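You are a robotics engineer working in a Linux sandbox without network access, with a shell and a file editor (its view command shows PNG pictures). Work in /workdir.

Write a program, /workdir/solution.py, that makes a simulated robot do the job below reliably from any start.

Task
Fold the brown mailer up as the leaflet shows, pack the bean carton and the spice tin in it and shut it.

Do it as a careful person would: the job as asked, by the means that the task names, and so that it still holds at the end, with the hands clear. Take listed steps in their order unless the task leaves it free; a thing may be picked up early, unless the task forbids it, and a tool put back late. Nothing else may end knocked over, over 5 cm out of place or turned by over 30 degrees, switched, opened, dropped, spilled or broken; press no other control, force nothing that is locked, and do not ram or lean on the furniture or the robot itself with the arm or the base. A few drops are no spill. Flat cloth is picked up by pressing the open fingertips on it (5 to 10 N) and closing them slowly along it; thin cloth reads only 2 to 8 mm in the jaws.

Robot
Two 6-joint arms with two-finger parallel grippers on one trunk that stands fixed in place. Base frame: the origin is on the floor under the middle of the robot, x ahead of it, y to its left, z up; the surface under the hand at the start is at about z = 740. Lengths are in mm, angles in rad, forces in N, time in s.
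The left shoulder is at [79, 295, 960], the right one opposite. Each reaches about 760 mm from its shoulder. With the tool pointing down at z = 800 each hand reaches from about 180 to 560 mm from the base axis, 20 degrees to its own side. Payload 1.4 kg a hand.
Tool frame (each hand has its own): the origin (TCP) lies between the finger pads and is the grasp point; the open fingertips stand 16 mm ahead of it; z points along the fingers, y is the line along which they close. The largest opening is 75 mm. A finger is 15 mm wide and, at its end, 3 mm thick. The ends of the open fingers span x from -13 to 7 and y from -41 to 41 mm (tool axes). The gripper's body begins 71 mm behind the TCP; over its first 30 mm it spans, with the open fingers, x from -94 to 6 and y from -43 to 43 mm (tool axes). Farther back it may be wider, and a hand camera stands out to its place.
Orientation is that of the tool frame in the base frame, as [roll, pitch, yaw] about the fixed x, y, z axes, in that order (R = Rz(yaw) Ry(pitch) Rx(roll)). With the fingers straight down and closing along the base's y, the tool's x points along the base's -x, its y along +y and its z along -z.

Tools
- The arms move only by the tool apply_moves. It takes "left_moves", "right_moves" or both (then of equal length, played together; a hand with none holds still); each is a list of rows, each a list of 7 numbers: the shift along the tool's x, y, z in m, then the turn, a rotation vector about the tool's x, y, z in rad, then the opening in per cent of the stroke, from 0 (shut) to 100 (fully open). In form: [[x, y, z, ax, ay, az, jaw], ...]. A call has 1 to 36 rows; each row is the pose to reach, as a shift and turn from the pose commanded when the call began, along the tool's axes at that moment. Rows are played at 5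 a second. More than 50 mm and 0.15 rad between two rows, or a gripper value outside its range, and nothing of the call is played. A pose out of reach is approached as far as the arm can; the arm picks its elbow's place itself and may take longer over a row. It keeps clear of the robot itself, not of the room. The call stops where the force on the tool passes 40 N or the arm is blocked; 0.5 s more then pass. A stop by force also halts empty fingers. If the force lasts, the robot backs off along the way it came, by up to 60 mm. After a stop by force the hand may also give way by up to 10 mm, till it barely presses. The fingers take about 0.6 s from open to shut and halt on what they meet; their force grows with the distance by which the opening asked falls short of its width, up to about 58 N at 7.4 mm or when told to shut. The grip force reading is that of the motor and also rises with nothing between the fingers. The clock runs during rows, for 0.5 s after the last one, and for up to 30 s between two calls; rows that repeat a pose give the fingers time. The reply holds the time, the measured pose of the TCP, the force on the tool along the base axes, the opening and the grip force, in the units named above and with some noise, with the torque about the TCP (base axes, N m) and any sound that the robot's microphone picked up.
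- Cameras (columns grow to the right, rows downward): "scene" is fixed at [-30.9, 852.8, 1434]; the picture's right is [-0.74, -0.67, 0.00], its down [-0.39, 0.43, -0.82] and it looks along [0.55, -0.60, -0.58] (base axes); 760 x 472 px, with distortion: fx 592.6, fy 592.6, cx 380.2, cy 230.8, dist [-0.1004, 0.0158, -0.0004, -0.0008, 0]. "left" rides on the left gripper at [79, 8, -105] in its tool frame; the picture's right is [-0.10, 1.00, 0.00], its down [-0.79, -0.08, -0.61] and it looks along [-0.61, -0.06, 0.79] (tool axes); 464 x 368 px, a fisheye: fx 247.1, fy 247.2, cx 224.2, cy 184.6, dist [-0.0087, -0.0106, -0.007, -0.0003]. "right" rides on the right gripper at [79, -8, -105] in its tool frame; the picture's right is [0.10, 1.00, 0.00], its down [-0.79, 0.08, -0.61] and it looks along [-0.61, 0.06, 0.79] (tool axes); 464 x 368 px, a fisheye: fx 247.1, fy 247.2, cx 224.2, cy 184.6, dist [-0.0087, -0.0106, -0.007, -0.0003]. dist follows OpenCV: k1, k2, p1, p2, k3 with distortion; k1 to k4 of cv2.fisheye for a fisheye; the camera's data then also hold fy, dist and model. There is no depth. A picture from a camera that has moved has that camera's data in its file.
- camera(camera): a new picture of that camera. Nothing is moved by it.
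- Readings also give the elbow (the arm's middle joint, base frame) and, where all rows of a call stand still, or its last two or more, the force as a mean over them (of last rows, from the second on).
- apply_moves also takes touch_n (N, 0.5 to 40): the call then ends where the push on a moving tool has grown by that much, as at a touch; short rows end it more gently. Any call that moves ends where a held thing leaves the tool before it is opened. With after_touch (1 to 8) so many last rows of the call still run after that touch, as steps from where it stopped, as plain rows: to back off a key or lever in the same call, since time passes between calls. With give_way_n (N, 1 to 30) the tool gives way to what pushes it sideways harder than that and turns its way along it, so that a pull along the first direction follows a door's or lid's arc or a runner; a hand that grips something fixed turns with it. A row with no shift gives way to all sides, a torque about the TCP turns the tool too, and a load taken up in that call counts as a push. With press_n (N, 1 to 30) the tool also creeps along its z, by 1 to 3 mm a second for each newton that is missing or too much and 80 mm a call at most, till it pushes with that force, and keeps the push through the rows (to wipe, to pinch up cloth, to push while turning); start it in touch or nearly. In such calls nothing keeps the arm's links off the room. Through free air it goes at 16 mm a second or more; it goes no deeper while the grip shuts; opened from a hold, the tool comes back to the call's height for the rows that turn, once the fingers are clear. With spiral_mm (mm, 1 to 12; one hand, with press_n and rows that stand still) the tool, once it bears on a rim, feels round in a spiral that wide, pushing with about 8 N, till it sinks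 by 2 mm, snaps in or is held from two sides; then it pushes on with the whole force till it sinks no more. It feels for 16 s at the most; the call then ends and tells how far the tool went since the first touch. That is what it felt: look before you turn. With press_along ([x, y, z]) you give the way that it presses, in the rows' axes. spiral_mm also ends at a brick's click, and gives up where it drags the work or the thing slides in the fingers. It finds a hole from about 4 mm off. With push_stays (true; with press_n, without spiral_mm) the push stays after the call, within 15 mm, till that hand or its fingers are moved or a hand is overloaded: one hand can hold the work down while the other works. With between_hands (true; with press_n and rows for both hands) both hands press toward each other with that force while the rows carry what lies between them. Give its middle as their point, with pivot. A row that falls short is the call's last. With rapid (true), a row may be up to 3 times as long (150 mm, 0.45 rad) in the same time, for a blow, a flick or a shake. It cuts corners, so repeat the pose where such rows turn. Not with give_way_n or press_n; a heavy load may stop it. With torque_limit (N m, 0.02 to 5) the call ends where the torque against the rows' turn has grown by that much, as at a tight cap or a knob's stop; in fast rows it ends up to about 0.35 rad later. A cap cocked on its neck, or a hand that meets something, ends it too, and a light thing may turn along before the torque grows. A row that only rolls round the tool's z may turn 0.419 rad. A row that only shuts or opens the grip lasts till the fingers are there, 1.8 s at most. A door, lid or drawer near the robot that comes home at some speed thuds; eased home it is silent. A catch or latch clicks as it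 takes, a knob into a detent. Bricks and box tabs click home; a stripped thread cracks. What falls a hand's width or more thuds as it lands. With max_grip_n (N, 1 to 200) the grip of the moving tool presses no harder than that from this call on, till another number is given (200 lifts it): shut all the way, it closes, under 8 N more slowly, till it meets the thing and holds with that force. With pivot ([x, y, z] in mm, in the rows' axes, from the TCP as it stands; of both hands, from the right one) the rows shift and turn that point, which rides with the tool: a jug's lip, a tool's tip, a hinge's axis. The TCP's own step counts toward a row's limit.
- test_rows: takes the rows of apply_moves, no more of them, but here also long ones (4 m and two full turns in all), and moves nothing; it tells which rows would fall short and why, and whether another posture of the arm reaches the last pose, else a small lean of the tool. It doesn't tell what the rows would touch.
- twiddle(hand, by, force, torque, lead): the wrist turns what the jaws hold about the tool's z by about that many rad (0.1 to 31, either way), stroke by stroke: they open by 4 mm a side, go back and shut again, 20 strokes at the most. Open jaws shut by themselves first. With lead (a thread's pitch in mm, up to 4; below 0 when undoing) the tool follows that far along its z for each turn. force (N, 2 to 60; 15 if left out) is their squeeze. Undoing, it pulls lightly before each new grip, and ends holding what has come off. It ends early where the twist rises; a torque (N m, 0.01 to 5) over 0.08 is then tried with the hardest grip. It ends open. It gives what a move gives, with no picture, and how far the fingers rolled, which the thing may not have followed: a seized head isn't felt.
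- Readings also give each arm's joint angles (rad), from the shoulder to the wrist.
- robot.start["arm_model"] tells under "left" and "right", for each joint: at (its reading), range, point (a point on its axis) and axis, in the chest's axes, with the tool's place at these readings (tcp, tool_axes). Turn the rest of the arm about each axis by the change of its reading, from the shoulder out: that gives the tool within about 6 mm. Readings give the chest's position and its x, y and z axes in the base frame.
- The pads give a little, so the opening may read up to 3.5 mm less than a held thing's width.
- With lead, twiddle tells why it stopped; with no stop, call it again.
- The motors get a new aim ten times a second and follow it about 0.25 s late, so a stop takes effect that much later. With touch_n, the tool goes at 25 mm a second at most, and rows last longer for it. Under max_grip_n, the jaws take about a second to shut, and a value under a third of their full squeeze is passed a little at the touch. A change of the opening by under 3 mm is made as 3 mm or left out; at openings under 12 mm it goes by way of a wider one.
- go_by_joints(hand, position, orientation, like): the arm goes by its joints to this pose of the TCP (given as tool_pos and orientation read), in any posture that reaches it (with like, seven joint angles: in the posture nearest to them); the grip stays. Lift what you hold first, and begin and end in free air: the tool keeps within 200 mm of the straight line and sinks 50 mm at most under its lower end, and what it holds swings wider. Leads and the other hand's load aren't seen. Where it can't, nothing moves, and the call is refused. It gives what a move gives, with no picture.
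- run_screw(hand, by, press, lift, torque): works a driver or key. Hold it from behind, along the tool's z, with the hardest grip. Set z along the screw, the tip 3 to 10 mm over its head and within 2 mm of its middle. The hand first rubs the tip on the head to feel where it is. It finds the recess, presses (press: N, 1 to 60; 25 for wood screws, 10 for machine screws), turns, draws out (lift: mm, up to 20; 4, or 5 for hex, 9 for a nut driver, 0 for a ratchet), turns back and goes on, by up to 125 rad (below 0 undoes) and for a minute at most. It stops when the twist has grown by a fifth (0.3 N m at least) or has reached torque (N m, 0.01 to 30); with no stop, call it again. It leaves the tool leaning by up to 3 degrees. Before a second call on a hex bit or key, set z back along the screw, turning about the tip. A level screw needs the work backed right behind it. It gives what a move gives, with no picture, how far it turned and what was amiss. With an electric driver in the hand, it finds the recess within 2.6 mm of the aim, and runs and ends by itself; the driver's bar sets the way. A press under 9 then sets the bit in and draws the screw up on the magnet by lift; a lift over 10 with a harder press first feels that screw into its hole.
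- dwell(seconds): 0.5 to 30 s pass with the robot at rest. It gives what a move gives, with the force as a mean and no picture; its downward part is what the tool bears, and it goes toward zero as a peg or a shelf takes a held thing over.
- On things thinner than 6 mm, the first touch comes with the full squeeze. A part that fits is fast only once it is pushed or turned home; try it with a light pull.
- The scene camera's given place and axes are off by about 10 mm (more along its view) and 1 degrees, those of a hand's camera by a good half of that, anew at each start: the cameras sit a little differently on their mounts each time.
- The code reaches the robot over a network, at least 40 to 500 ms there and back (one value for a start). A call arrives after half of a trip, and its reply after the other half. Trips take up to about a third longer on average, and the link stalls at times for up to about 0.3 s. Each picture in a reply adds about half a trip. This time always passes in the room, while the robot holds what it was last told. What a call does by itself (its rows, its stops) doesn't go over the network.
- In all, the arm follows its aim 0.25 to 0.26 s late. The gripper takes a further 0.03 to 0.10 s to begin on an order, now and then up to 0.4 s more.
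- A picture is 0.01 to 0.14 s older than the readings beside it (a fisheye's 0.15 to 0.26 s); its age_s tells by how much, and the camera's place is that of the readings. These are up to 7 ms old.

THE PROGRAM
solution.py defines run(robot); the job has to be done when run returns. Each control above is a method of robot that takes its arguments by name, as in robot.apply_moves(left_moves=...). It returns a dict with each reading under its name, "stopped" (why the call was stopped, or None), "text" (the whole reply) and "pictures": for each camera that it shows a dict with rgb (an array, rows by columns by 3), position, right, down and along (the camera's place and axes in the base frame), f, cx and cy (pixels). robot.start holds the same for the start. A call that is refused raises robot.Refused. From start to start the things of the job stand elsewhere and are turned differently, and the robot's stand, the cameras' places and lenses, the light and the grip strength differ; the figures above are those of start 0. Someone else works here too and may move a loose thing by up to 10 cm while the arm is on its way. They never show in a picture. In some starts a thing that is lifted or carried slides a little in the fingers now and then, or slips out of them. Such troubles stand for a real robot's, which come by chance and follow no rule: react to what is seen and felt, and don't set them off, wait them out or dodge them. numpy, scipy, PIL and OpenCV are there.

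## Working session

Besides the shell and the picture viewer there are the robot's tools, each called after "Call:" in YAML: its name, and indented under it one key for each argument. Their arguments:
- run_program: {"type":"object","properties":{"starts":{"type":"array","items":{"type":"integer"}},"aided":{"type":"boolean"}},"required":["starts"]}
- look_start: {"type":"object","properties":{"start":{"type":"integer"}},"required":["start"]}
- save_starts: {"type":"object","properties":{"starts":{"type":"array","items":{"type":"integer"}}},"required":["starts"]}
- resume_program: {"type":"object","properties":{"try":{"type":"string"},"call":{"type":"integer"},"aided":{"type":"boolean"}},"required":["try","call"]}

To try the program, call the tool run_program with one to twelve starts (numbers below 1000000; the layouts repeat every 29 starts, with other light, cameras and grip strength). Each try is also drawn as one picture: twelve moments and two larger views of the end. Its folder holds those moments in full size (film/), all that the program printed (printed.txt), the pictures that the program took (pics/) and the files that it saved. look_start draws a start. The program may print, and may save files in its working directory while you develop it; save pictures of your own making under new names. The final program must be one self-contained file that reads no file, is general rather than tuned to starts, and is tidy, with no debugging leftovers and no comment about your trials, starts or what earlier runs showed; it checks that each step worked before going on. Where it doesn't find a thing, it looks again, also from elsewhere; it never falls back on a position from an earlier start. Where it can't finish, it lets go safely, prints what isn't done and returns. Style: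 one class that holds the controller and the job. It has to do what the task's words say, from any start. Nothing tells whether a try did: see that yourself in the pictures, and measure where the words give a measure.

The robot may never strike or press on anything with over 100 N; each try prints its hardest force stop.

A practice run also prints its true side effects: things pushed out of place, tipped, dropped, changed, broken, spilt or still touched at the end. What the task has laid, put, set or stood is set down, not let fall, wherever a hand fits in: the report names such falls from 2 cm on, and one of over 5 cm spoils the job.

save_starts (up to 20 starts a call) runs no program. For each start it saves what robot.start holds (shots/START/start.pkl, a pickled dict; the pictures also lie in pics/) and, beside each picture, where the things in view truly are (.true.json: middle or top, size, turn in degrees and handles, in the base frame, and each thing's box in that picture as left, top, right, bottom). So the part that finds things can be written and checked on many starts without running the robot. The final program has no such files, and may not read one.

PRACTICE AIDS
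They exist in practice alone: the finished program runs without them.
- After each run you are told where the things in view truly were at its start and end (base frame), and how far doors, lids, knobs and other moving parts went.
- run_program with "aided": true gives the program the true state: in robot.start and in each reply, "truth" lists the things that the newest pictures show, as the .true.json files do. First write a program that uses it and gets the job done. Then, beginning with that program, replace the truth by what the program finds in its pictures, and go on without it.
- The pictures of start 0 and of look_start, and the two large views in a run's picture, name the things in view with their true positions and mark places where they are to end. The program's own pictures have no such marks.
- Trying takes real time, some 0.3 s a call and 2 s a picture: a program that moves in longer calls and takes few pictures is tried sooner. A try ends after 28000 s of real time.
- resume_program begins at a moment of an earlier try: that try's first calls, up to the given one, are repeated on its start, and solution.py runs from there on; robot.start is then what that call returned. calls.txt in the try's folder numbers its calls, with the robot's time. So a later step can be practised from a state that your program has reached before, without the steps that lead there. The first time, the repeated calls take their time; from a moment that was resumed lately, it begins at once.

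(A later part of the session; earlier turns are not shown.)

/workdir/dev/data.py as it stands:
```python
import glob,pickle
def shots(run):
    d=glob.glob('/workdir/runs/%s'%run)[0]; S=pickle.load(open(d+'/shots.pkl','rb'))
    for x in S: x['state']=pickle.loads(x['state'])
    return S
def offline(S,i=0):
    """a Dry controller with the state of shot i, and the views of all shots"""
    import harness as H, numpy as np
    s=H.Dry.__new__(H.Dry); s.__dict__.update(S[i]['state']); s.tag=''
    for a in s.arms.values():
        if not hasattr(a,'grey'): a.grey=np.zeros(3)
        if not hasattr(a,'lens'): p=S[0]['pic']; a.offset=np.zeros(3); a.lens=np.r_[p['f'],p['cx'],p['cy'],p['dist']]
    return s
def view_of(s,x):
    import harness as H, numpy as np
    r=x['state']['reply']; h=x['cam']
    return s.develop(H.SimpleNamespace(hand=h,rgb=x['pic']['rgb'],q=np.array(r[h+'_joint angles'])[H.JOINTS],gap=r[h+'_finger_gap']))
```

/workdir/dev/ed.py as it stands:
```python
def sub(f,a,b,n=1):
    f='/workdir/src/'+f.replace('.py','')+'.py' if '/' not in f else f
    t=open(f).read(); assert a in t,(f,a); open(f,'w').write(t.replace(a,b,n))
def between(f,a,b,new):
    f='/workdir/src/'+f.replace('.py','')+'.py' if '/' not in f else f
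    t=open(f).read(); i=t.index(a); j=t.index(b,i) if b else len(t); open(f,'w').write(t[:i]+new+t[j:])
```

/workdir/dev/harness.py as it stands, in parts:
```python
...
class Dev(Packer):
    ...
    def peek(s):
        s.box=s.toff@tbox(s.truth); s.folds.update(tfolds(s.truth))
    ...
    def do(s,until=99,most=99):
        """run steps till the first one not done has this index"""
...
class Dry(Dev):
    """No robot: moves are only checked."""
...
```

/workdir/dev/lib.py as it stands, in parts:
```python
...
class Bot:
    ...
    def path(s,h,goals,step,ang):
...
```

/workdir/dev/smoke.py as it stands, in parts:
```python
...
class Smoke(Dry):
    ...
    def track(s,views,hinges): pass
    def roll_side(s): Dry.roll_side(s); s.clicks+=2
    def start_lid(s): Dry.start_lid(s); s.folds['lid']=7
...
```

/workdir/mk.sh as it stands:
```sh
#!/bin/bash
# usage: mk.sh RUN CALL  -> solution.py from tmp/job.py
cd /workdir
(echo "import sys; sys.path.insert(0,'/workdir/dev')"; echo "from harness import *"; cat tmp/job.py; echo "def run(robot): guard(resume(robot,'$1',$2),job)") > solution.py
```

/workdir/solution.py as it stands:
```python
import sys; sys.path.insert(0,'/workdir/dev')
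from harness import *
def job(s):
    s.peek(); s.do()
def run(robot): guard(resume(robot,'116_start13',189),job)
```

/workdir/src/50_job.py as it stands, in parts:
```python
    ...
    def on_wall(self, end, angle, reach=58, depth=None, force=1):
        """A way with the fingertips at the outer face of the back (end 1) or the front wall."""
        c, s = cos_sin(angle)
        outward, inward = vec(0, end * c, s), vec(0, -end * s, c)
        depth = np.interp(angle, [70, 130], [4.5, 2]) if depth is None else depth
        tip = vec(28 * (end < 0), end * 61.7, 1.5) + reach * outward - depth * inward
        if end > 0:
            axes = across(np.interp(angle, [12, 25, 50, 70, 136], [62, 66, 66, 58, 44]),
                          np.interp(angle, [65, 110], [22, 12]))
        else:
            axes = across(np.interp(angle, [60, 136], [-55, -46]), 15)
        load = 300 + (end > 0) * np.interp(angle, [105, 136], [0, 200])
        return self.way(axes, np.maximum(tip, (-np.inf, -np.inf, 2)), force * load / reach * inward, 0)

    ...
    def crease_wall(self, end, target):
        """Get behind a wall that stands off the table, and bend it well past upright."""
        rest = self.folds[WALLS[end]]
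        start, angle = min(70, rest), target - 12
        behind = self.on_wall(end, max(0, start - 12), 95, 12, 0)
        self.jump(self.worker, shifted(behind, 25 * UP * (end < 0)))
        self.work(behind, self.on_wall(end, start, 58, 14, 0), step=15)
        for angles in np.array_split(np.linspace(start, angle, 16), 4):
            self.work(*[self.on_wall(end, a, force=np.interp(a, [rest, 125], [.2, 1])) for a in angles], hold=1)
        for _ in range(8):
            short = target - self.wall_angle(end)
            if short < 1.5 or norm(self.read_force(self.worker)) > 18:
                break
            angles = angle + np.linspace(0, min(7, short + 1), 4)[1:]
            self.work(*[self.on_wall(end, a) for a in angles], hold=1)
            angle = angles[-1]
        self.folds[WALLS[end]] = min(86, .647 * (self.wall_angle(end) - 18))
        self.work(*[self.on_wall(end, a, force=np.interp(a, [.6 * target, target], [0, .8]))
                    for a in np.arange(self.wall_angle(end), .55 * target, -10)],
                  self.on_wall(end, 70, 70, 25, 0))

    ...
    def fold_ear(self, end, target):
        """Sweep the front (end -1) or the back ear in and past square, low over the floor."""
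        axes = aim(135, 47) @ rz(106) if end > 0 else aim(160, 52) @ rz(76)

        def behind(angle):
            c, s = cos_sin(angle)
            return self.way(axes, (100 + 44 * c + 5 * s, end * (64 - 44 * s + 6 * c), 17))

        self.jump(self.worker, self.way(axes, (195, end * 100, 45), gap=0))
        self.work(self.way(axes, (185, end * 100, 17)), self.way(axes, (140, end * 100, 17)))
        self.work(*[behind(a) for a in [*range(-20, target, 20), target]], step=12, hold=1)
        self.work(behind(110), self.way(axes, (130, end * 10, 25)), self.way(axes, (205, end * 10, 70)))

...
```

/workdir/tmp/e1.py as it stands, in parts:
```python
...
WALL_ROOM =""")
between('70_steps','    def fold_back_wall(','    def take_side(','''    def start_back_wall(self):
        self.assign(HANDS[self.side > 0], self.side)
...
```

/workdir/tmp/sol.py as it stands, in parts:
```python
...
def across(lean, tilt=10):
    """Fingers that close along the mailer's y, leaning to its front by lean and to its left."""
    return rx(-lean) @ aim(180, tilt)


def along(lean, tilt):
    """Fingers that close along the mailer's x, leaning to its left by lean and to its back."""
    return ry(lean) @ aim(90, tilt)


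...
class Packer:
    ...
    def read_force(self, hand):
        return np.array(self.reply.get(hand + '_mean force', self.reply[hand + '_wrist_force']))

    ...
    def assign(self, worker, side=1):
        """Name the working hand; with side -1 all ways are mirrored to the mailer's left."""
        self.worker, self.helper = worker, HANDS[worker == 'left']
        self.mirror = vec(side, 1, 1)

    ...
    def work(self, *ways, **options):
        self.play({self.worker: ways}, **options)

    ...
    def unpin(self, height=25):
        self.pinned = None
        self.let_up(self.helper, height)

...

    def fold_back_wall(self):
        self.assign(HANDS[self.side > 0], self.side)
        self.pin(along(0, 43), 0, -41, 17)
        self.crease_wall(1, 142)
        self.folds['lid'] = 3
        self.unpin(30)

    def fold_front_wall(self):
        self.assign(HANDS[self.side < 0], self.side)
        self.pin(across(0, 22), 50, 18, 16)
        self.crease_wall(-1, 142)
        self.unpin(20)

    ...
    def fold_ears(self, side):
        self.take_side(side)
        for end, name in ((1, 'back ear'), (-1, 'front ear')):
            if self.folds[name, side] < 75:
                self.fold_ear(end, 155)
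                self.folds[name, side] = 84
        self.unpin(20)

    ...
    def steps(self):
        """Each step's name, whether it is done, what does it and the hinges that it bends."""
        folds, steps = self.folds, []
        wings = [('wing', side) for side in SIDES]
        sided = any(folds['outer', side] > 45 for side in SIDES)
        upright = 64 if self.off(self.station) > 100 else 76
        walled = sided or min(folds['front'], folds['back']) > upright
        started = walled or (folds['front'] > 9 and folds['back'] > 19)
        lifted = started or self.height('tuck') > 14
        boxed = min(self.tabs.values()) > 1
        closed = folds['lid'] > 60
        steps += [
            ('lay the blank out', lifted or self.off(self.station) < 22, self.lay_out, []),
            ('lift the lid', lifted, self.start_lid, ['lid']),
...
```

```bash
cd /workdir; for r in 090 093 094 095; do echo "--- $r"; grep -h "top[LR]=\|back=\|front=\|ear[LR]=\|click" runs/${r}*/trace.txt | cut -c1-150 | head -34; done
```

```text
--- 090
[225] fold_ear:585 r(64 38 10.8) F(2 -2 2) | 422 -3 741 -90 bearR=145 back=82
[226] fold_ear:586 r(207 15 70.2) F(-1 0 -2) | 422 -3 741 -90 bearR=79
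[235] fold_ear:585 r(63 -38 13.2) F(0 2 -2) | 422 -3 741 -90 fearR=146 front=78
[236] fold_ear:586 r(206 -6 69.2) F(-0 -0 -2) | 422 -3 741 -90 fearR=80
[253] fold_ear:585 l(64 38 11.5) F(1 -2 2) | 422 -3 741 -90 bearL=142 back=80
[254] fold_ear:586 l(205 13 70.1) F(0 -0 -2) | 422 -3 741 -90 bearL=76
[268] fold_ear:585 l(62 -38 14.5) F(-0 2 -2) | 422 -3 741 -90 fearL=145
[269] fold_ear:586 l(205 -9 70.0) F(-0 -1 -2) | 422 -3 741 -90 fearL=80
[269] ears l(205 -9 70.0) F(-0 -1 -2) | 422 -3 741 -90 fearR=80 bearR=79 fearL=80 front=77 bearL=76 back=80 lid=10
[277] pry:489 l(197 -11 88.8) F(2 0 -2) | 422 -3 741 -90 innerL=15 topL=33 outerL=19
[278] pry:491 l(251 -9 95.5) F(-1 2 -1) | 422 -3 741 -90 innerL=-1 topL=12 outerL=3
[280] roll_side:605 l(105 -11 112.4) F(1 2 -1) | 422 -3 741 -90 innerL=7 topL=26 fearL=85 outerL=75 front=76 bearL=86 back=78
[281] roll_side:606 l(54 -9 74.6) F(-0 -2 4) | 422 -3 741 -90 innerL=29 topL=66 fearL=90 outerL=86 bearL=89
[282] roll_side:607 l(93 -9 73.3) F(-1 3 1) | 422 -3 741 -90 innerL=26 topL=71 fearL=80 outerL=48 bearL=76
[283] roll_side:608 l(104 -12 16.8) F(3 0 4) | 422 -3 741 -90 topL=141 fearL=97 outerL=-0 front=79 bearL=98 back=87
[284] roll_side:611 l(102 -12 19.3) F(-1 1 3) | 422 -3 741 -90 innerL=38 topL=129 front=76
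[285] roll_side:611 l(102 -11 21.0) F(-0 -0 6) | 422 -3 741 -90 innerL=56 topL=113 fearL=92 bearL=92
[286] roll_side:613 l(99 18 16.7) F(-1 -2 1) | 433 -4 741 -96 innerL=63 fearL=94 front=81 bearL=94
[287] roll_side:614 l(98 21 19.3) F(-0 -4 2) | 434 -4 741 -96 innerL=66 topL=108 fearL=92 front=80 bearL=93 back=85
[288] roll_side:616 l(97 24 16.1) F(-1 -5 7) | 436 -4 741 -97 topL=110
[289] roll_side:616 l(95 25 13.7) F(0 -6 9) | 437 -4 741 -98 topL=113 fearL=95 front=83 bearL=95 back=89
[292] roll_side:619 l(103 27 20.4) F(-1 1 -1) | 438 -5 741 -99 innerL=56 topL=115 outerL=3 front=79 back=86
[293] roll_side:620 l(98 -1 111.8) F(-0 0 -2) | 438 -5 741 -99 innerL=36 topL=75 fearL=80 outerL=15 bearL=76
[296] rolled l(224 -63 129.7) F(-1 2 -1) | 438 -5 741 -99 fearR=80 innerL=36 bearR=79 topL=75 fearL=80 outerL=15 front=79 bearL=76 back=86 lid=9
[315] pry:489 r(196 -9 89.9) F(3 1 -1) | 438 -6 741 -99 innerR=14 topR=31 outerR=21
[316] pry:491 r(252 -9 93.9) F(-1 2 -1) | 438 -6 741 -99 innerR=-1 topR=10
[318] roll_side:605 r(106 -10 112.8) F(3 -2 2) | 438 -6 741 -99 innerR=7 topR=23 outerR=76 fearR=86 bearR=87 front=77 back=82
[319] roll_side:606 r(59 -7 75.0) F(2 -1 2) | 438 -6 741 -99 innerR=24 topR=70 outerR=83 fearR=88 bearR=88
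[321] roll_side:608 r(85 -7 20.8) F(1 -2 10) | 438 -6 741 -99 innerR=102 topR=50 outerR=89 fearR=89
[322] roll_side:611 r(89 -7 21.2) F(-2 1 1) | 438 -6 741 -99 innerR=113 front=80
[322] end l(-44 -11 2.9) F(-0 -1 19) r(89 -7 21.2) F(-2 1 1) | 438 -6 741 -99 innerR=113 topR=48 outerR=90 fearR=89 innerL=36 bearR=90 topL=75 fearL=8
--- 093
[280] roll_side:613 l(120 -12 86.0) F(2 -3 1) g57.8/0 | innerL=7 topL=26 fearL=85 outerL=75 front=76 bearL=86 back=78
[281] roll_side:614 l(86 -13 69.8) F(0 1 1) g55.1/1 | innerL=13 topL=60 fearL=94 outerL=89 bearL=92
[282] roll_side:615 l(84 -11 55.4) F(1 -2 5) g49.0/0 | innerL=65 topL=52 fearL=98 outerL=92 bearL=97
[283] roll_side:616 l(85 -6 30.2) F(1 -2 6) g37.2/6 | innerL=106 topL=40 fearL=89 outerL=89 bearL=89
[284] roll_side:617 l(88 -5 29.3) F(-0 -4 12) g30.0/21 | 423 -3 741 -90 innerL=112 front=78
[285] roll_side:619 l(91 -5 29.3) F(-4 -3 10) g26.6/22 | topL=42
[286] roll_side:620 l(94 -5 28.7) F(-1 -3 9) g19.4/38 | innerL=117 topL=48 back=80
[287] roll_side:621 l(94 17 19.4) F(-0 -8 11) g16.7/18 | 432 -4 741 -95 topL=55 front=80
[290] roll_side:622 l(97 21 19.7) F(-2 -2 2) g9.5/5 | 433 -4 741 -95 innerL=120 topL=59 front=82 back=82
[292] roll_side:624 l(97 25 17.9) F(4 -16 31) g9.9/6 | 435 -5 741 -96 innerL=112 topL=68
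[293] roll_side:624 l(97 26 14.7) F(3 -15 32) g9.9/7 | 436 -5 741 -97 innerL=105 topL=75
  [294] ['heard: click, click']
[294] roll_side:624 l(97 28 13.1) F(4 -18 34) g10.3/8 | 437 -6 741 -97 innerL=98 topL=82 front=84 back=84
[295] roll_side:627 l(103 26 19.5) F(-1 1 -2) g36.1/0 | innerL=95 topL=84 front=87 back=88
[299] rolled l(228 -54 128.8) F(1 2 0) g36.1/0 | 437 -6 741 -97 fearR=80 innerL=95 bearR=79 topL=84 fearL=90 outerL=90 front=88 bearL=90 back=88 lid=1
[317] pry:496 r(197 -9 89.4) F(2 -1 -2) | innerR=15 topR=30 outerR=20
[318] pry:498 r(251 -9 94.5) F(-2 3 -0) | innerR=-1 topR=10
[320] roll_side:613 r(121 -11 85.8) F(2 -2 2) g58.1/0 | innerR=7 topR=22 outerR=77 fearR=88 bearR=88
[321] roll_side:614 r(84 -11 72.2) F(-1 1 1) g55.5/1 | innerR=12 topR=56 outerR=90
[322] roll_side:615 r(85 -11 55.9) F(1 -2 3) g49.0/0 | topR=99 fearR=90 bearR=90
[324] roll_side:617 r(90 -8 24.4) F(-1 1 0) g23.2/20 | innerR=70 topR=93
[325] roll_side:619 r(93 -8 24.8) F(-2 1 0) g18.6/19 | innerR=87 topR=81
[326] roll_side:620 r(94 -8 24.7) F(-0 -0 1) g16.7/11 | innerR=93 topR=77
[327] roll_side:621 r(95 15 17.8) F(-1 -5 5) g16.0/7 | 446 -6 741 -92 innerR=101 topR=72
[329] roll_side:622 r(97 21 18.9) F(-2 -2 1) g10.3/1 | 448 -6 741 -92 topR=80
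  [330] ['heard: click, click']
[330] roll_side:624 r(97 23 16.7) F(1 -7 10) g10.3/1 | front=89 back=89
[335] rolled r(229 -43 128.6) F(-1 2 0) g36.5/0 | 448 -6 741 -92 innerR=99 topR=81 outerR=90 fearR=90 innerL=95 bearR=90 topL=84 fearL=90 outerL=90 fr
[335] end l(-156 -40 138.6) F(1 3 -0) r(229 -43 128.6) F(-1 2 0) g36.5/0 | 448 -6 741 -92 innerR=99 topR=81 outerR=90 fearR=90 innerL=95 bearR=90 topL
--- 094
[371] packed l(-220 -53 139.0) F(1 1 -0) g62.7/0 | 445 -12 741 -90 innerR=99 topR=81 outerR=90 fearR=90 innerL=95 bearR=90 topL=84 fearL=90 outerL=90 
[384] wing l(179 48 167.2) F(-1 -3 -0) g59.7/0 | 447 -12 742 -90 innerR=99 topR=81 outerR=90 fearR=90 innerL=95 bearR=90 topL=84 fearL=90 outerL=90 fr
[384] end l(179 48 167.2) F(-1 -3 -0) g59.7/0 r(-32 -66 34.0) F(-2 1 19) g2.7/33 | 447 -12 742 -90 innerR=99 topR=81 outerR=90 fearR=90 innerL=95 bear
--- 095
[396] fold_wing:709 r(69 45 134.1) F(3 -4 1) g52.1/0 | innerR=97 topR=82 lid=1 wingR=120
[402] wing r(182 47 167.7) F(-2 -4 0) g60.0/0 | 448 -12 742 -90 innerR=97 topR=82 outerR=90 fearR=90 innerL=95 bearR=90 topL=84 fearL=90 outerL=90 fro
[409] bend_tuck:731 r(52 28 190.1) F(-3 6 -16) g7.6/11 | 462 -28 747 -94 tilt 3 front=84 lid=27 tuck=26
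[410] bend_tuck:733 r(43 25 200.3) F(-1 1 -5) g39.5/0 | 460 -22 741 -93 front=86 lid=19 tuck=44
[411] bent r(88 -3 243.5) F(-2 1 0) g39.5/0 | 459 -21 741 -93 innerR=97 topR=82 outerR=90 fearR=90 innerL=95 bearR=90 topL=84 fearL=90 outerL=90 front
[422] creased r(40 -11 220.9) F(0 -2 -1) | 457 -21 742 -93 tilt 1 innerR=97 topR=82 outerR=90 fearR=90 innerL=95 bearR=90 topL=84 fearL=90 outerL=90 f
[422] end l(-36 -70 33.5) F(1 1 10) g2.3/32 r(40 -11 220.9) F(0 -2 -1) | 457 -21 742 -93 tilt 1 innerR=97 topR=82 outerR=90 fearR=90 innerL=95 bearR=9
```

```bash
cd /workdir/tmp; cat > e.py <<'E'
import sys; sys.path.insert(0,'/workdir/dev')
from ed import *
sub('70_steps',"self.crease_wall(1, 142)","self.crease_wall(1, 153)")
sub('70_steps',"self.crease_wall(-1, 142)","self.crease_wall(-1, 152)")
sub('70_steps',"self.pin(across(0, 22), 50, 18, 16)","self.pin(across(0, 22), 50, 23, 16)")
sub('70_steps',"self.folds['lid'] = 3","self.folds['lid'] = -10")
sub('50_job',"self.read_force(self.worker)) > 18","self.read_force(self.worker)) > 22")
sub('50_job',"[12, 25, 50, 70, 136], [62, 66, 66, 58, 44]","[12, 25, 50, 70, 136, 155], [62, 66, 66, 58, 44, 28]")
sub('50_job',"load = 300 + (end > 0) * np.interp(angle, [105, 136], [0, 200])","load = np.interp(angle, [105, 132, 144], [300, 500, 900] if end > 0 else [300, 300, 650])")
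sub('50_job',"start, angle = min(70, rest), target - 12","start, angle = min(70, rest), 136")
sub('50_job',"np.linspace(0, min(7, short + 1), 4)","np.linspace(0, min(5, short + 1), 4)")
sub('70_steps',"upright = 64 if self.off(self.station) > 100 else 76","upright = 70 if self.off(self.station) > 100 else 81")
E
python3 e.py; cd ..; cat > tmp/job.py <<'E'
def job(s):
    s.peek(); s.do(12)
E
./mk.sh 116_start13 189
```

```text
(no output)
```

Call:
resume_program:
  try: "116_start13"
  call: 189
  aided: true

```text
start 13: the program ran to its end; ended at 840 s after 238 calls; force stops 0; side effects: none; picture: runs/118_start13/film.png
truly, at the start (base frame, mm): brown mailer middle [454.0, -59.0, 741.0], turned 146.0 degrees; bean carton middle [461.0, 280.0, 751.0], turned 44.0 degrees; brown mailer inside top [451.0, -63.0, 743.0], turned 146.0 degrees; spice tin middle [470.0, -418.0, 749.0], turned -92.0 degrees; brown mailer right inner wall middle [278.0, 58.0, 741.0], turned to 0.0 degrees (shut 90.0, open 0.0); brown mailer right wall top middle [308.0, 38.0, 741.0], turned to 0.0 degrees (shut 90.0, open 0.0); brown mailer right outer wall middle [339.0, 17.0, 741.0], turned to -0.0 degrees (shut 90.0, open 0.0); brown mailer right back ear middle [295.0, -67.0, 741.0], turned to 0.0 degrees (shut 90.0, open 0.0); brown mailer right front ear middle [400.0, 90.0, 741.0], turned to -0.0 degrees (shut 90.0, open 0.0); brown mailer right lid wing middle [250.0, -152.0, 741.0], turned to 0.0 degrees (shut 90.0, open 0.0); brown mailer tuck flap middle [298.0, -292.0, 741.0], turned to -0.0 degrees (shut 90.0, open 0.0); brown mailer back wall middle [400.0, -139.0, 741.0], turned to -0.0 degrees (shut 90.0, open 0.0); brown mailer front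 wall middle [507.0, 20.0, 741.0], turned to 0.0 degrees (shut 90.0, open 0.0); brown mailer lid middle [348.0, -217.0, 741.0], turned to -0.0 degrees (shut 90.0, open 0.0); brown mailer left lid wing middle [446.0, -283.0, 741.0], turned to 0.0 degrees (shut 90.0, open 0.0); brown mailer left outer wall middle [568.0, -136.0, 741.0], turned to 0.0 degrees (shut 90.0, open 0.0)
truly, at the end (base frame, mm): brown mailer middle [444.0, -1.0, 741.0], turned -94.0 degrees; bean carton middle [560.0, 378.0, 751.0], turned -47.0 degrees; brown mailer inside top [448.0, -1.0, 743.0], turned -94.0 degrees; spice tin middle [527.0, -436.0, 749.0], turned -121.0 degrees; brown mailer right lid wing middle [517.0, -124.0, 867.0], turned to -0.0 degrees (shut 90.0, open 0.0); brown mailer right wall top middle [436.0, -101.0, 810.0], turned to 85.5 degrees (shut 90.0, open 0.0); brown mailer left lid wing middle [534.0, 110.0, 867.0], turned to 1.0 degrees (shut 90.0, open 0.0); brown mailer left wall top middle [451.0, 99.0, 810.0], turned to 83.0 degrees (shut 90.0, open 0.0); brown mailer tuck flap middle [555.0, -9.0, 951.0], turned to -0.6 degrees (shut 90.0, open 0.0); brown mailer right outer wall middle [436.0, -104.0, 776.0], turned to 89.6 degrees (shut 90.0, open 0.0); brown mailer right inner wall middle [437.0, -97.0, 777.0], turned to 93.8 degrees (shut 90.0, open 0.0); brown mailer left front ear middle [417.0, 102.0, 775.0], turned to 89.5 degrees (shut 90.0, open 0.0); brown mailer lid middle [526.0, -7.0, 866.0], turned to -18.1 degrees (shut 90.0, open 0.0); brown mailer left outer wall middle [452.0, 103.0, 776.0], turned to 89.6 degrees (shut 90.0, open 0.0); brown mailer left inner wall middle [451.0, 95.0, 777.0], turned to 96.3 degrees (shut 90.0, open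 0.0); brown mailer left back ear middle [486.0, 97.0, 775.0], turned to 89.5 degrees (shut 90.0, open 0.0)
truly, parts that move: brown mailer right inner wall turns from 90 (shut) to 0 (open) degrees: 0 at the start, -0.9 to 108 on the way, 93.8 at the end; brown mailer right wall top turns from 90 (shut) to 0 (open) degrees: 0 at the start, 0 to 99.7 on the way, 85.5 at the end; brown mailer right outer wall turns from 90 (shut) to 0 (open) degrees: -0 at the start, -0 to 90.4 on the way, 89.6 at the end; brown mailer right back ear turns from 90 (shut) to 0 (open) degrees: 0 at the start, -56.4 to 142.8 on the way, 89.5 at the end; brown mailer right front ear turns from 90 (shut) to 0 (open) degrees: -0 at the start, -52.3 to 152.7 on the way, 89.5 at the end; brown mailer right lid wing turns from 90 (shut) to 0 (open) degrees: 0 at the start, 0 to 0 on the way, -0 at the end; brown mailer tuck flap turns from 90 (shut) to 0 (open) degrees: -0 at the start, -1.4 to 1.3 on the way, -0.6 at the end; brown mailer back wall turns from 90 (shut) to 0 (open) degrees: -0 at the start, -0 to 154.7 on the way, 89.1 at the end
[427] end | 444 -1 741 -94 innerR=94 topR=86 outerR=90 bearR=90 fearR=90 back=89 front=89 lid=-18 outerL=90 bearL=90 topL=83 innerL=96 fearL=90
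3:189 4:216 5:241 6:254 7:277 7:299 8:318 9:341 10:374 11:398
```

```bash
cd /workdir; cut -c1-170 runs/118*/trace.txt | grep -v '| $' | grep -v '   land' | head -170
```

```text
== 3 raise the back wall [189]
[197] pin:857 l(3 -42 0.6) F(1 -1 14) | 411 -52 741 180 
[199] crease_wall:1158 r(2 156 26.0) F(0 0 2) | 411 -53 741 180 
[201] crease_wall:1161 r(1 100 46.5) F(-2 2 -4) | 411 -53 742 180 back=53
[202] crease_wall:1161 r(0 75 58.3) F(-1 3 -3) | back=80
[203] crease_wall:1161 r(2 46 56.5) F(2 3 1) | 411 -53 741 180 back=108 lid=19
[204] crease_wall:1161 r(5 21 41.2) F(-0 8 9) | bearR=-3 back=136 lid=-22 bearL=-3
[205] crease_wall:1167 r(4 18 38.2) F(-2 8 10) | bearR=-12 back=141 lid=-31 bearL=-12
[206] crease_wall:1167 r(5 16 34.6) F(-3 9 14) | bearR=-22 back=145 lid=-38 bearL=-22
[207] crease_wall:1167 r(5 14 30.9) F(1 11 17) | bearR=-31 back=148 lid=-42 bearL=-31
[208] crease_wall:1167 r(5 11 26.0) F(0 7 17) | bearR=-56 back=155 lid=-52 bearL=-56
[209] crease_wall:1170 r(4 108 54.8) F(-0 1 3) | bearR=-27 back=83 lid=-20 bearL=-27
[210] unpin:866 l(-0 -40 31.6) F(-1 -0 -1) | 411 -52 741 180 
[214] inspect:984 r(86 135 267.7) F(-2 1 0) | 408 -51 742 178 lid=-18
== 4 raise the front wall [216]
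[222] pin:857 r(53 25 1.7) F(-1 -1 16) | 408 -51 741 178 
[226] crease_wall:1161 l(27 -109 35.6) F(-2 -1 -4) | front=38
[227] crease_wall:1161 l(28 -85 53.8) F(-2 -4 -3) | front=66
[228] crease_wall:1161 l(29 -52 57.2) F(2 -5 2) | front=100
[229] crease_wall:1161 l(30 -21 42.8) F(1 -3 3) | front=134
[230] crease_wall:1167 l(30 -18 38.2) F(1 -5 9) | fearR=-8 front=139 fearL=-8
[231] crease_wall:1167 l(31 -15 35.2) F(2 -8 9) | fearR=-18 front=144 fearL=-18
[232] crease_wall:1167 l(31 -12 30.2) F(2 -9 13) | fearR=-31 front=148 fearL=-31
[233] crease_wall:1167 l(31 -10 25.6) F(1 -5 11) | fearR=-52 front=154 fearL=-52
[234] crease_wall:1170 l(27 -112 57.8) F(-2 1 -2) | fearR=-25 front=88 fearL=-25
== 5 turn the mailer [241]
[245] carry:1191 r(23 -65 40.9) F(1 1 0) g2.8/20 | 409 -49 742 178 
[246] carry:1198 r(39 -27 45.4) F(3 2 0) g2.8/20 | 430 2 745 -91 tilt 2 
     ! r cam-lid -5@[ 40 -25 44.]
[247] carry:1200 r(23 -68 40.3) F(1 -1 1) g35.6/0 | 431 2 741 -91 back=82
== 6 fold the ears in [254]
[261] pin:857 l(-47 -12 0.7) F(0 -1 17) | 432 1 741 -91 
[264] fold_ear:1212 r(146 102 11.7) F(2 -1 1) | bearR=-32
[265] fold_ear:1213 r(64 36 12.4) F(2 -3 1) | bearR=143 back=79
[266] fold_ear:1214 r(205 15 72.1) F(-1 -0 -1) | bearR=79
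[269] fold_ear:1213 r(64 -38 15.7) F(0 3 -3) | 432 2 741 -91 fearR=153 front=83
[270] fold_ear:1214 r(206 -5 70.3) F(-0 -0 -1) | fearR=84
== 7 fold the ears in [277]
[283] pin:857 r(-44 -11 0.7) F(-1 -1 19) | 433 3 741 -91 
     ! r body-fearR 3@[ 44 -12  2.]
[286] fold_ear:1212 l(147 101 15.5) F(3 1 1) | back=82 bearL=-37
[287] fold_ear:1213 l(65 37 16.2) F(2 -2 1) | bearL=-28
[291] fold_ear:1213 l(65 -39 16.7) F(0 2 -2) | 434 1 741 -91 front=81 fearL=154
[292] fold_ear:1214 l(207 -11 71.2) F(-1 1 -2) | fearL=84
== 7 fold the ears in [299]
     ! r body-fearR 2@[ 44 -12  2.]
[309] fold_ear:1212 l(145 103 13.4) F(2 1 2) | bearL=-34
[310] fold_ear:1213 l(64 38 14.7) F(2 -3 1) | back=78 bearL=143 fearL=91
[311] fold_ear:1214 l(208 13 71.1) F(0 2 -1) | bearL=78 fearL=84
== 8 lift a side wall [318]
[333] pry:1128 l(198 -10 89.2) F(2 2 -1) | outerL=18 topL=35 innerL=15
[334] pry:1130 l(252 -10 94.5) F(-1 3 -0) | outerL=3 topL=13 innerL=-1
== 9 roll a side wall [341]
[347] pin:857 r(-47 -12 1.0) F(-1 -0 18) | 435 1 741 -91 
[350] roll_side:1235 l(224 -12 3.0) F(1 1 -3) | outerL=5
[351] roll_side:1236 l(122 -11 87.2) F(1 1 2) g58.0/0 | back=76 outerL=76 bearL=85 topL=27 innerL=7 fearL=86
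[352] roll_side:1237 l(88 -14 68.6) F(-0 -0 1) g55.2/1 | outerL=89 bearL=94 topL=61 innerL=12 fearL=91
[353] roll_side:1238 l(85 -12 57.0) F(1 -3 4) g49.3/1 | outerL=92 bearL=101 topL=54 innerL=58 fearL=104
  [354] ['stopped in row 7 (left hand): the held thing left the tool; the commanded pose is now the measured one']
[354] roll_side:1239 l(88 -6 31.4) F(0 -2 6) g35.6/6 | outerL=89 bearL=89 topL=42 innerL=104 fearL=89
[355] roll_side:1240 l(92 -6 29.8) F(2 -5 12) g29.4/20 | back=78 innerL=112
[356] roll_side:1242 l(94 -6 28.8) F(-2 -3 13) g26.0/19 | innerL=114
[357] roll_side:1243 l(95 -6 29.0) F(1 -2 3) g17.1/21 | back=80 topL=51 innerL=117
  [358] ['stopped in row 4 (left hand): the held thing left the tool; the commanded pose is now the measured one']
[359] roll_side:1244 l(101 7 15.6) F(-1 -2 0) g15.5/2 | 435 4 741 -90 innerL=122
  [360] ['stopped in row 2 (left hand): the held thing left the tool; the commanded pose is now the measured one']
[361] roll_side:1245 l(103 16 17.1) F(1 -5 6) g9.6/6 | 436 4 741 -91 back=82 topL=58
[362] roll_side:1247 l(103 22 16.7) F(4 -11 19) g9.6/5 | 439 2 741 -92 topL=62 innerL=117
     ! l body-topL 3@[-97 22 18.] l body-innerL 3@[-97 22 18.]
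[363] roll_side:1247 l(102 25 16.3) F(4 -13 27) g9.6/6 | 440 1 741 -93 front=83 topL=68 innerL=112
     ! l body-topL -1@[-100  18  13.] l body-innerL -0@[-100  18  13.] l body-outerL 2@[-100  18  13.] l body-fearL 3@[-100  18  13.]
[364] roll_side:1247 l(101 30 15.3) F(6 -15 31) g9.9/6 | 442 0 741 -94 topL=74 innerL=106
     ! l body-fearL 0@[-101  15  9.] l body-outerL 1@[-101  15  11.]
  [365] ['heard: click, click']
[365] roll_side:1247 l(100 30 13.0) F(6 -15 31) g9.9/7 | 442 0 741 -95 back=84 topL=81 innerL=99
[366] roll_side:1250 l(103 27 19.3) F(0 0 -2) g36.0/0 | 443 0 741 -95 back=87 front=88 topL=83 innerL=96
     ! r body-fearR 4@[ 46 -19  2.]
[368] unpin:866 r(-50 -12 19.4) F(-1 -0 -2) | 442 0 741 -95 
== 10 lift a side wall [374]
[380] pin:857 l(-45 -12 -0.7) F(0 -3 19) | 442 -1 741 -95 
     ! l body-outerL 4@[-44 -12  2.] l body-topL -0@[-44 -12  2.] l body-innerL 1@[-44 -12  2.]
[389] pry:1119 r(247 -15 -1.4) F(9 -5 19) | 443 -1 741 -95 
[390] pry:1128 r(199 -13 87.4) F(2 -0 -1) | 443 0 741 -95 innerR=14 topR=35 outerR=18
[391] pry:1130 r(254 -11 93.0) F(-1 2 -1) | innerR=-1 topR=13 outerR=3
== 11 roll a side wall [398]
[409] roll_side:1236 r(124 -12 83.9) F(2 -1 1) g57.7/0 | innerR=7 topR=26 outerR=76 bearR=88 fearR=88
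[410] roll_side:1237 r(89 -14 68.1) F(1 0 1) g56.7/0 | 443 -1 741 -95 innerR=12 topR=64 outerR=89
[411] roll_side:1238 r(88 -13 52.7) F(1 -2 4) g49.0/1 | innerR=16 topR=100 outerR=90 bearR=90 fearR=90
     ! l body-outerL 3@[-44 -13  2.]
[412] roll_side:1239 r(94 -13 18.9) F(0 -2 2) g35.3/0 | innerR=58
[413] roll_side:1240 r(95 -13 22.4) F(0 -0 -0) g19.5/18 | 443 -1 741 -94 innerR=91 topR=77
[414] roll_side:1242 r(102 -12 21.7) F(-2 0 -2) g9.0/21 | 444 0 742 -94 innerR=108 topR=72
     ! l body-innerL 2@[-44 -12  2.]
[415] roll_side:1243 r(101 -12 21.7) F(-0 0 -0) g14.9/0 | 444 0 741 -94 innerR=100 topR=79
  [416] ['heard: click, click']
[416] roll_side:1244 r(104 16 14.8) F(-0 -1 2) g14.9/0 | innerR=94 topR=85 back=89 front=89
[417] roll_side:1245 r(101 23 18.6) F(0 -2 3) g10.2/1 | 444 -1 741 -94 
[427] end | 444 -1 741 -94 innerR=94 topR=86 outerR=90 bearR=90 fearR=90 back=89 front=89 lid=-18 outerL=90 bearL=90 topL=83 innerL=96 fearL=90
```

```bash
cd /workdir/tmp; cat > e.py <<'E'
import sys; sys.path.insert(0,'/workdir/dev')
from ed import *
between('70_steps',"    def fold_back_wall(","    def fold_front_wall(",'''    def fold_back_wall(self):
        """Bend the back wall over a pin on the floor, later farther, over one on the front wall."""
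        self.assign(HANDS[self.side > 0], self.side)
        first = self.folds['back'] < 62
        self.pin(along(0, 43), 0, -40 if first else -85, 17)
        self.crease_wall(1, 136 if first else 154)
        self.folds['lid'] = 5
        self.unpin(45)

''')
sub('70_steps',"self.pin(across(0, 22), 50, 23, 16)","self.pin(across(0, 22), 50, 20, 16)")
sub('70_steps',"self.fold_ear(end, 155)","self.fold_ear(end, 170 if end > 0 else 155)")
sub('50_job',"""self.way(axes, (195, end * 100, 45), gap=0))
        self.work(self.way(axes, (185, end * 100, 17)), self.way(axes, (140, end * 100, 17)))
        self.work(*[behind(a) for a in [*range(-20, target, 20), target]], step=12, hold=1)""","""self.way(axes, (195, end * 114, 45), gap=0))
        self.work(self.way(axes, (180, end * 114, 15)), self.way(axes, (128, end * 114, 15)))
        self.work(*[behind(a) for a in [*range(-50, target, 20), target]], step=12, hold=1)""")
sub('50_job',"(64 - 44 * s + 6 * c), 17))","(64 - 44 * s + 6 * c), 16))")
sub('/workdir/dev/smoke.py',"    def roll_side(s)","    def crease_wall(s,e,t): Dry.crease_wall(s,e,t); s.folds[WALLS[e]]=.647*(t-20)\n    def roll_side(s)")
E
python3 e.py;  python3 ../dev/smoke.py 15 7 2>&1 | cut -c1-400; cd ..; cat > tmp/job.py <<'E'
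def job(s):
    s.peek(); s.do()
E
./mk.sh 116_start13 189
```

```text
15 calls 427 jump time 11 pack:1525 trunk 157;
7 calls 421 jump time 11 carry:1189 trunk 174;
```

```bash
cd /workdir; ls; ls src dev; wc -l src/*; cat solution.py; cat tmp/job.py; cat mk.sh
```

```text
dev
mk.sh
pics
runs
shots
sol.py
solution.py
src
start0
tmp
dev:
__pycache__
bot2.py
bot3.py
box.py
cal.py
coll.py
data.py
ed.py
env.py
harness.py
lib.py
mont.py
ops.py
smoke.py
spheres.npy
vis.py

src:
00_head.py
10_model.py
20_sight.py
30_motion.py
40_look.py
45_plan.py
50_job.py
60_close.py
70_steps.py
  180 src/00_head.py
  114 src/10_model.py
  294 src/20_sight.py
  272 src/30_motion.py
  129 src/40_look.py
   79 src/45_plan.py
  177 src/50_job.py
  178 src/60_close.py
  168 src/70_steps.py
 1591 total
import sys; sys.path.insert(0,'/workdir/dev')
from harness import *
def job(s):
    s.peek(); s.do()
def run(robot): guard(resume(robot,'116_start13',189),job)
def job(s):
    s.peek(); s.do()
#!/bin/bash
# usage: mk.sh RUN CALL  -> solution.py from tmp/job.py
cd /workdir
(echo "import sys; sys.path.insert(0,'/workdir/dev')"; echo "from harness import *"; cat tmp/job.py; echo "def run(robot): guard(resume(robot,'$1',$2),job)") > solution.py
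```

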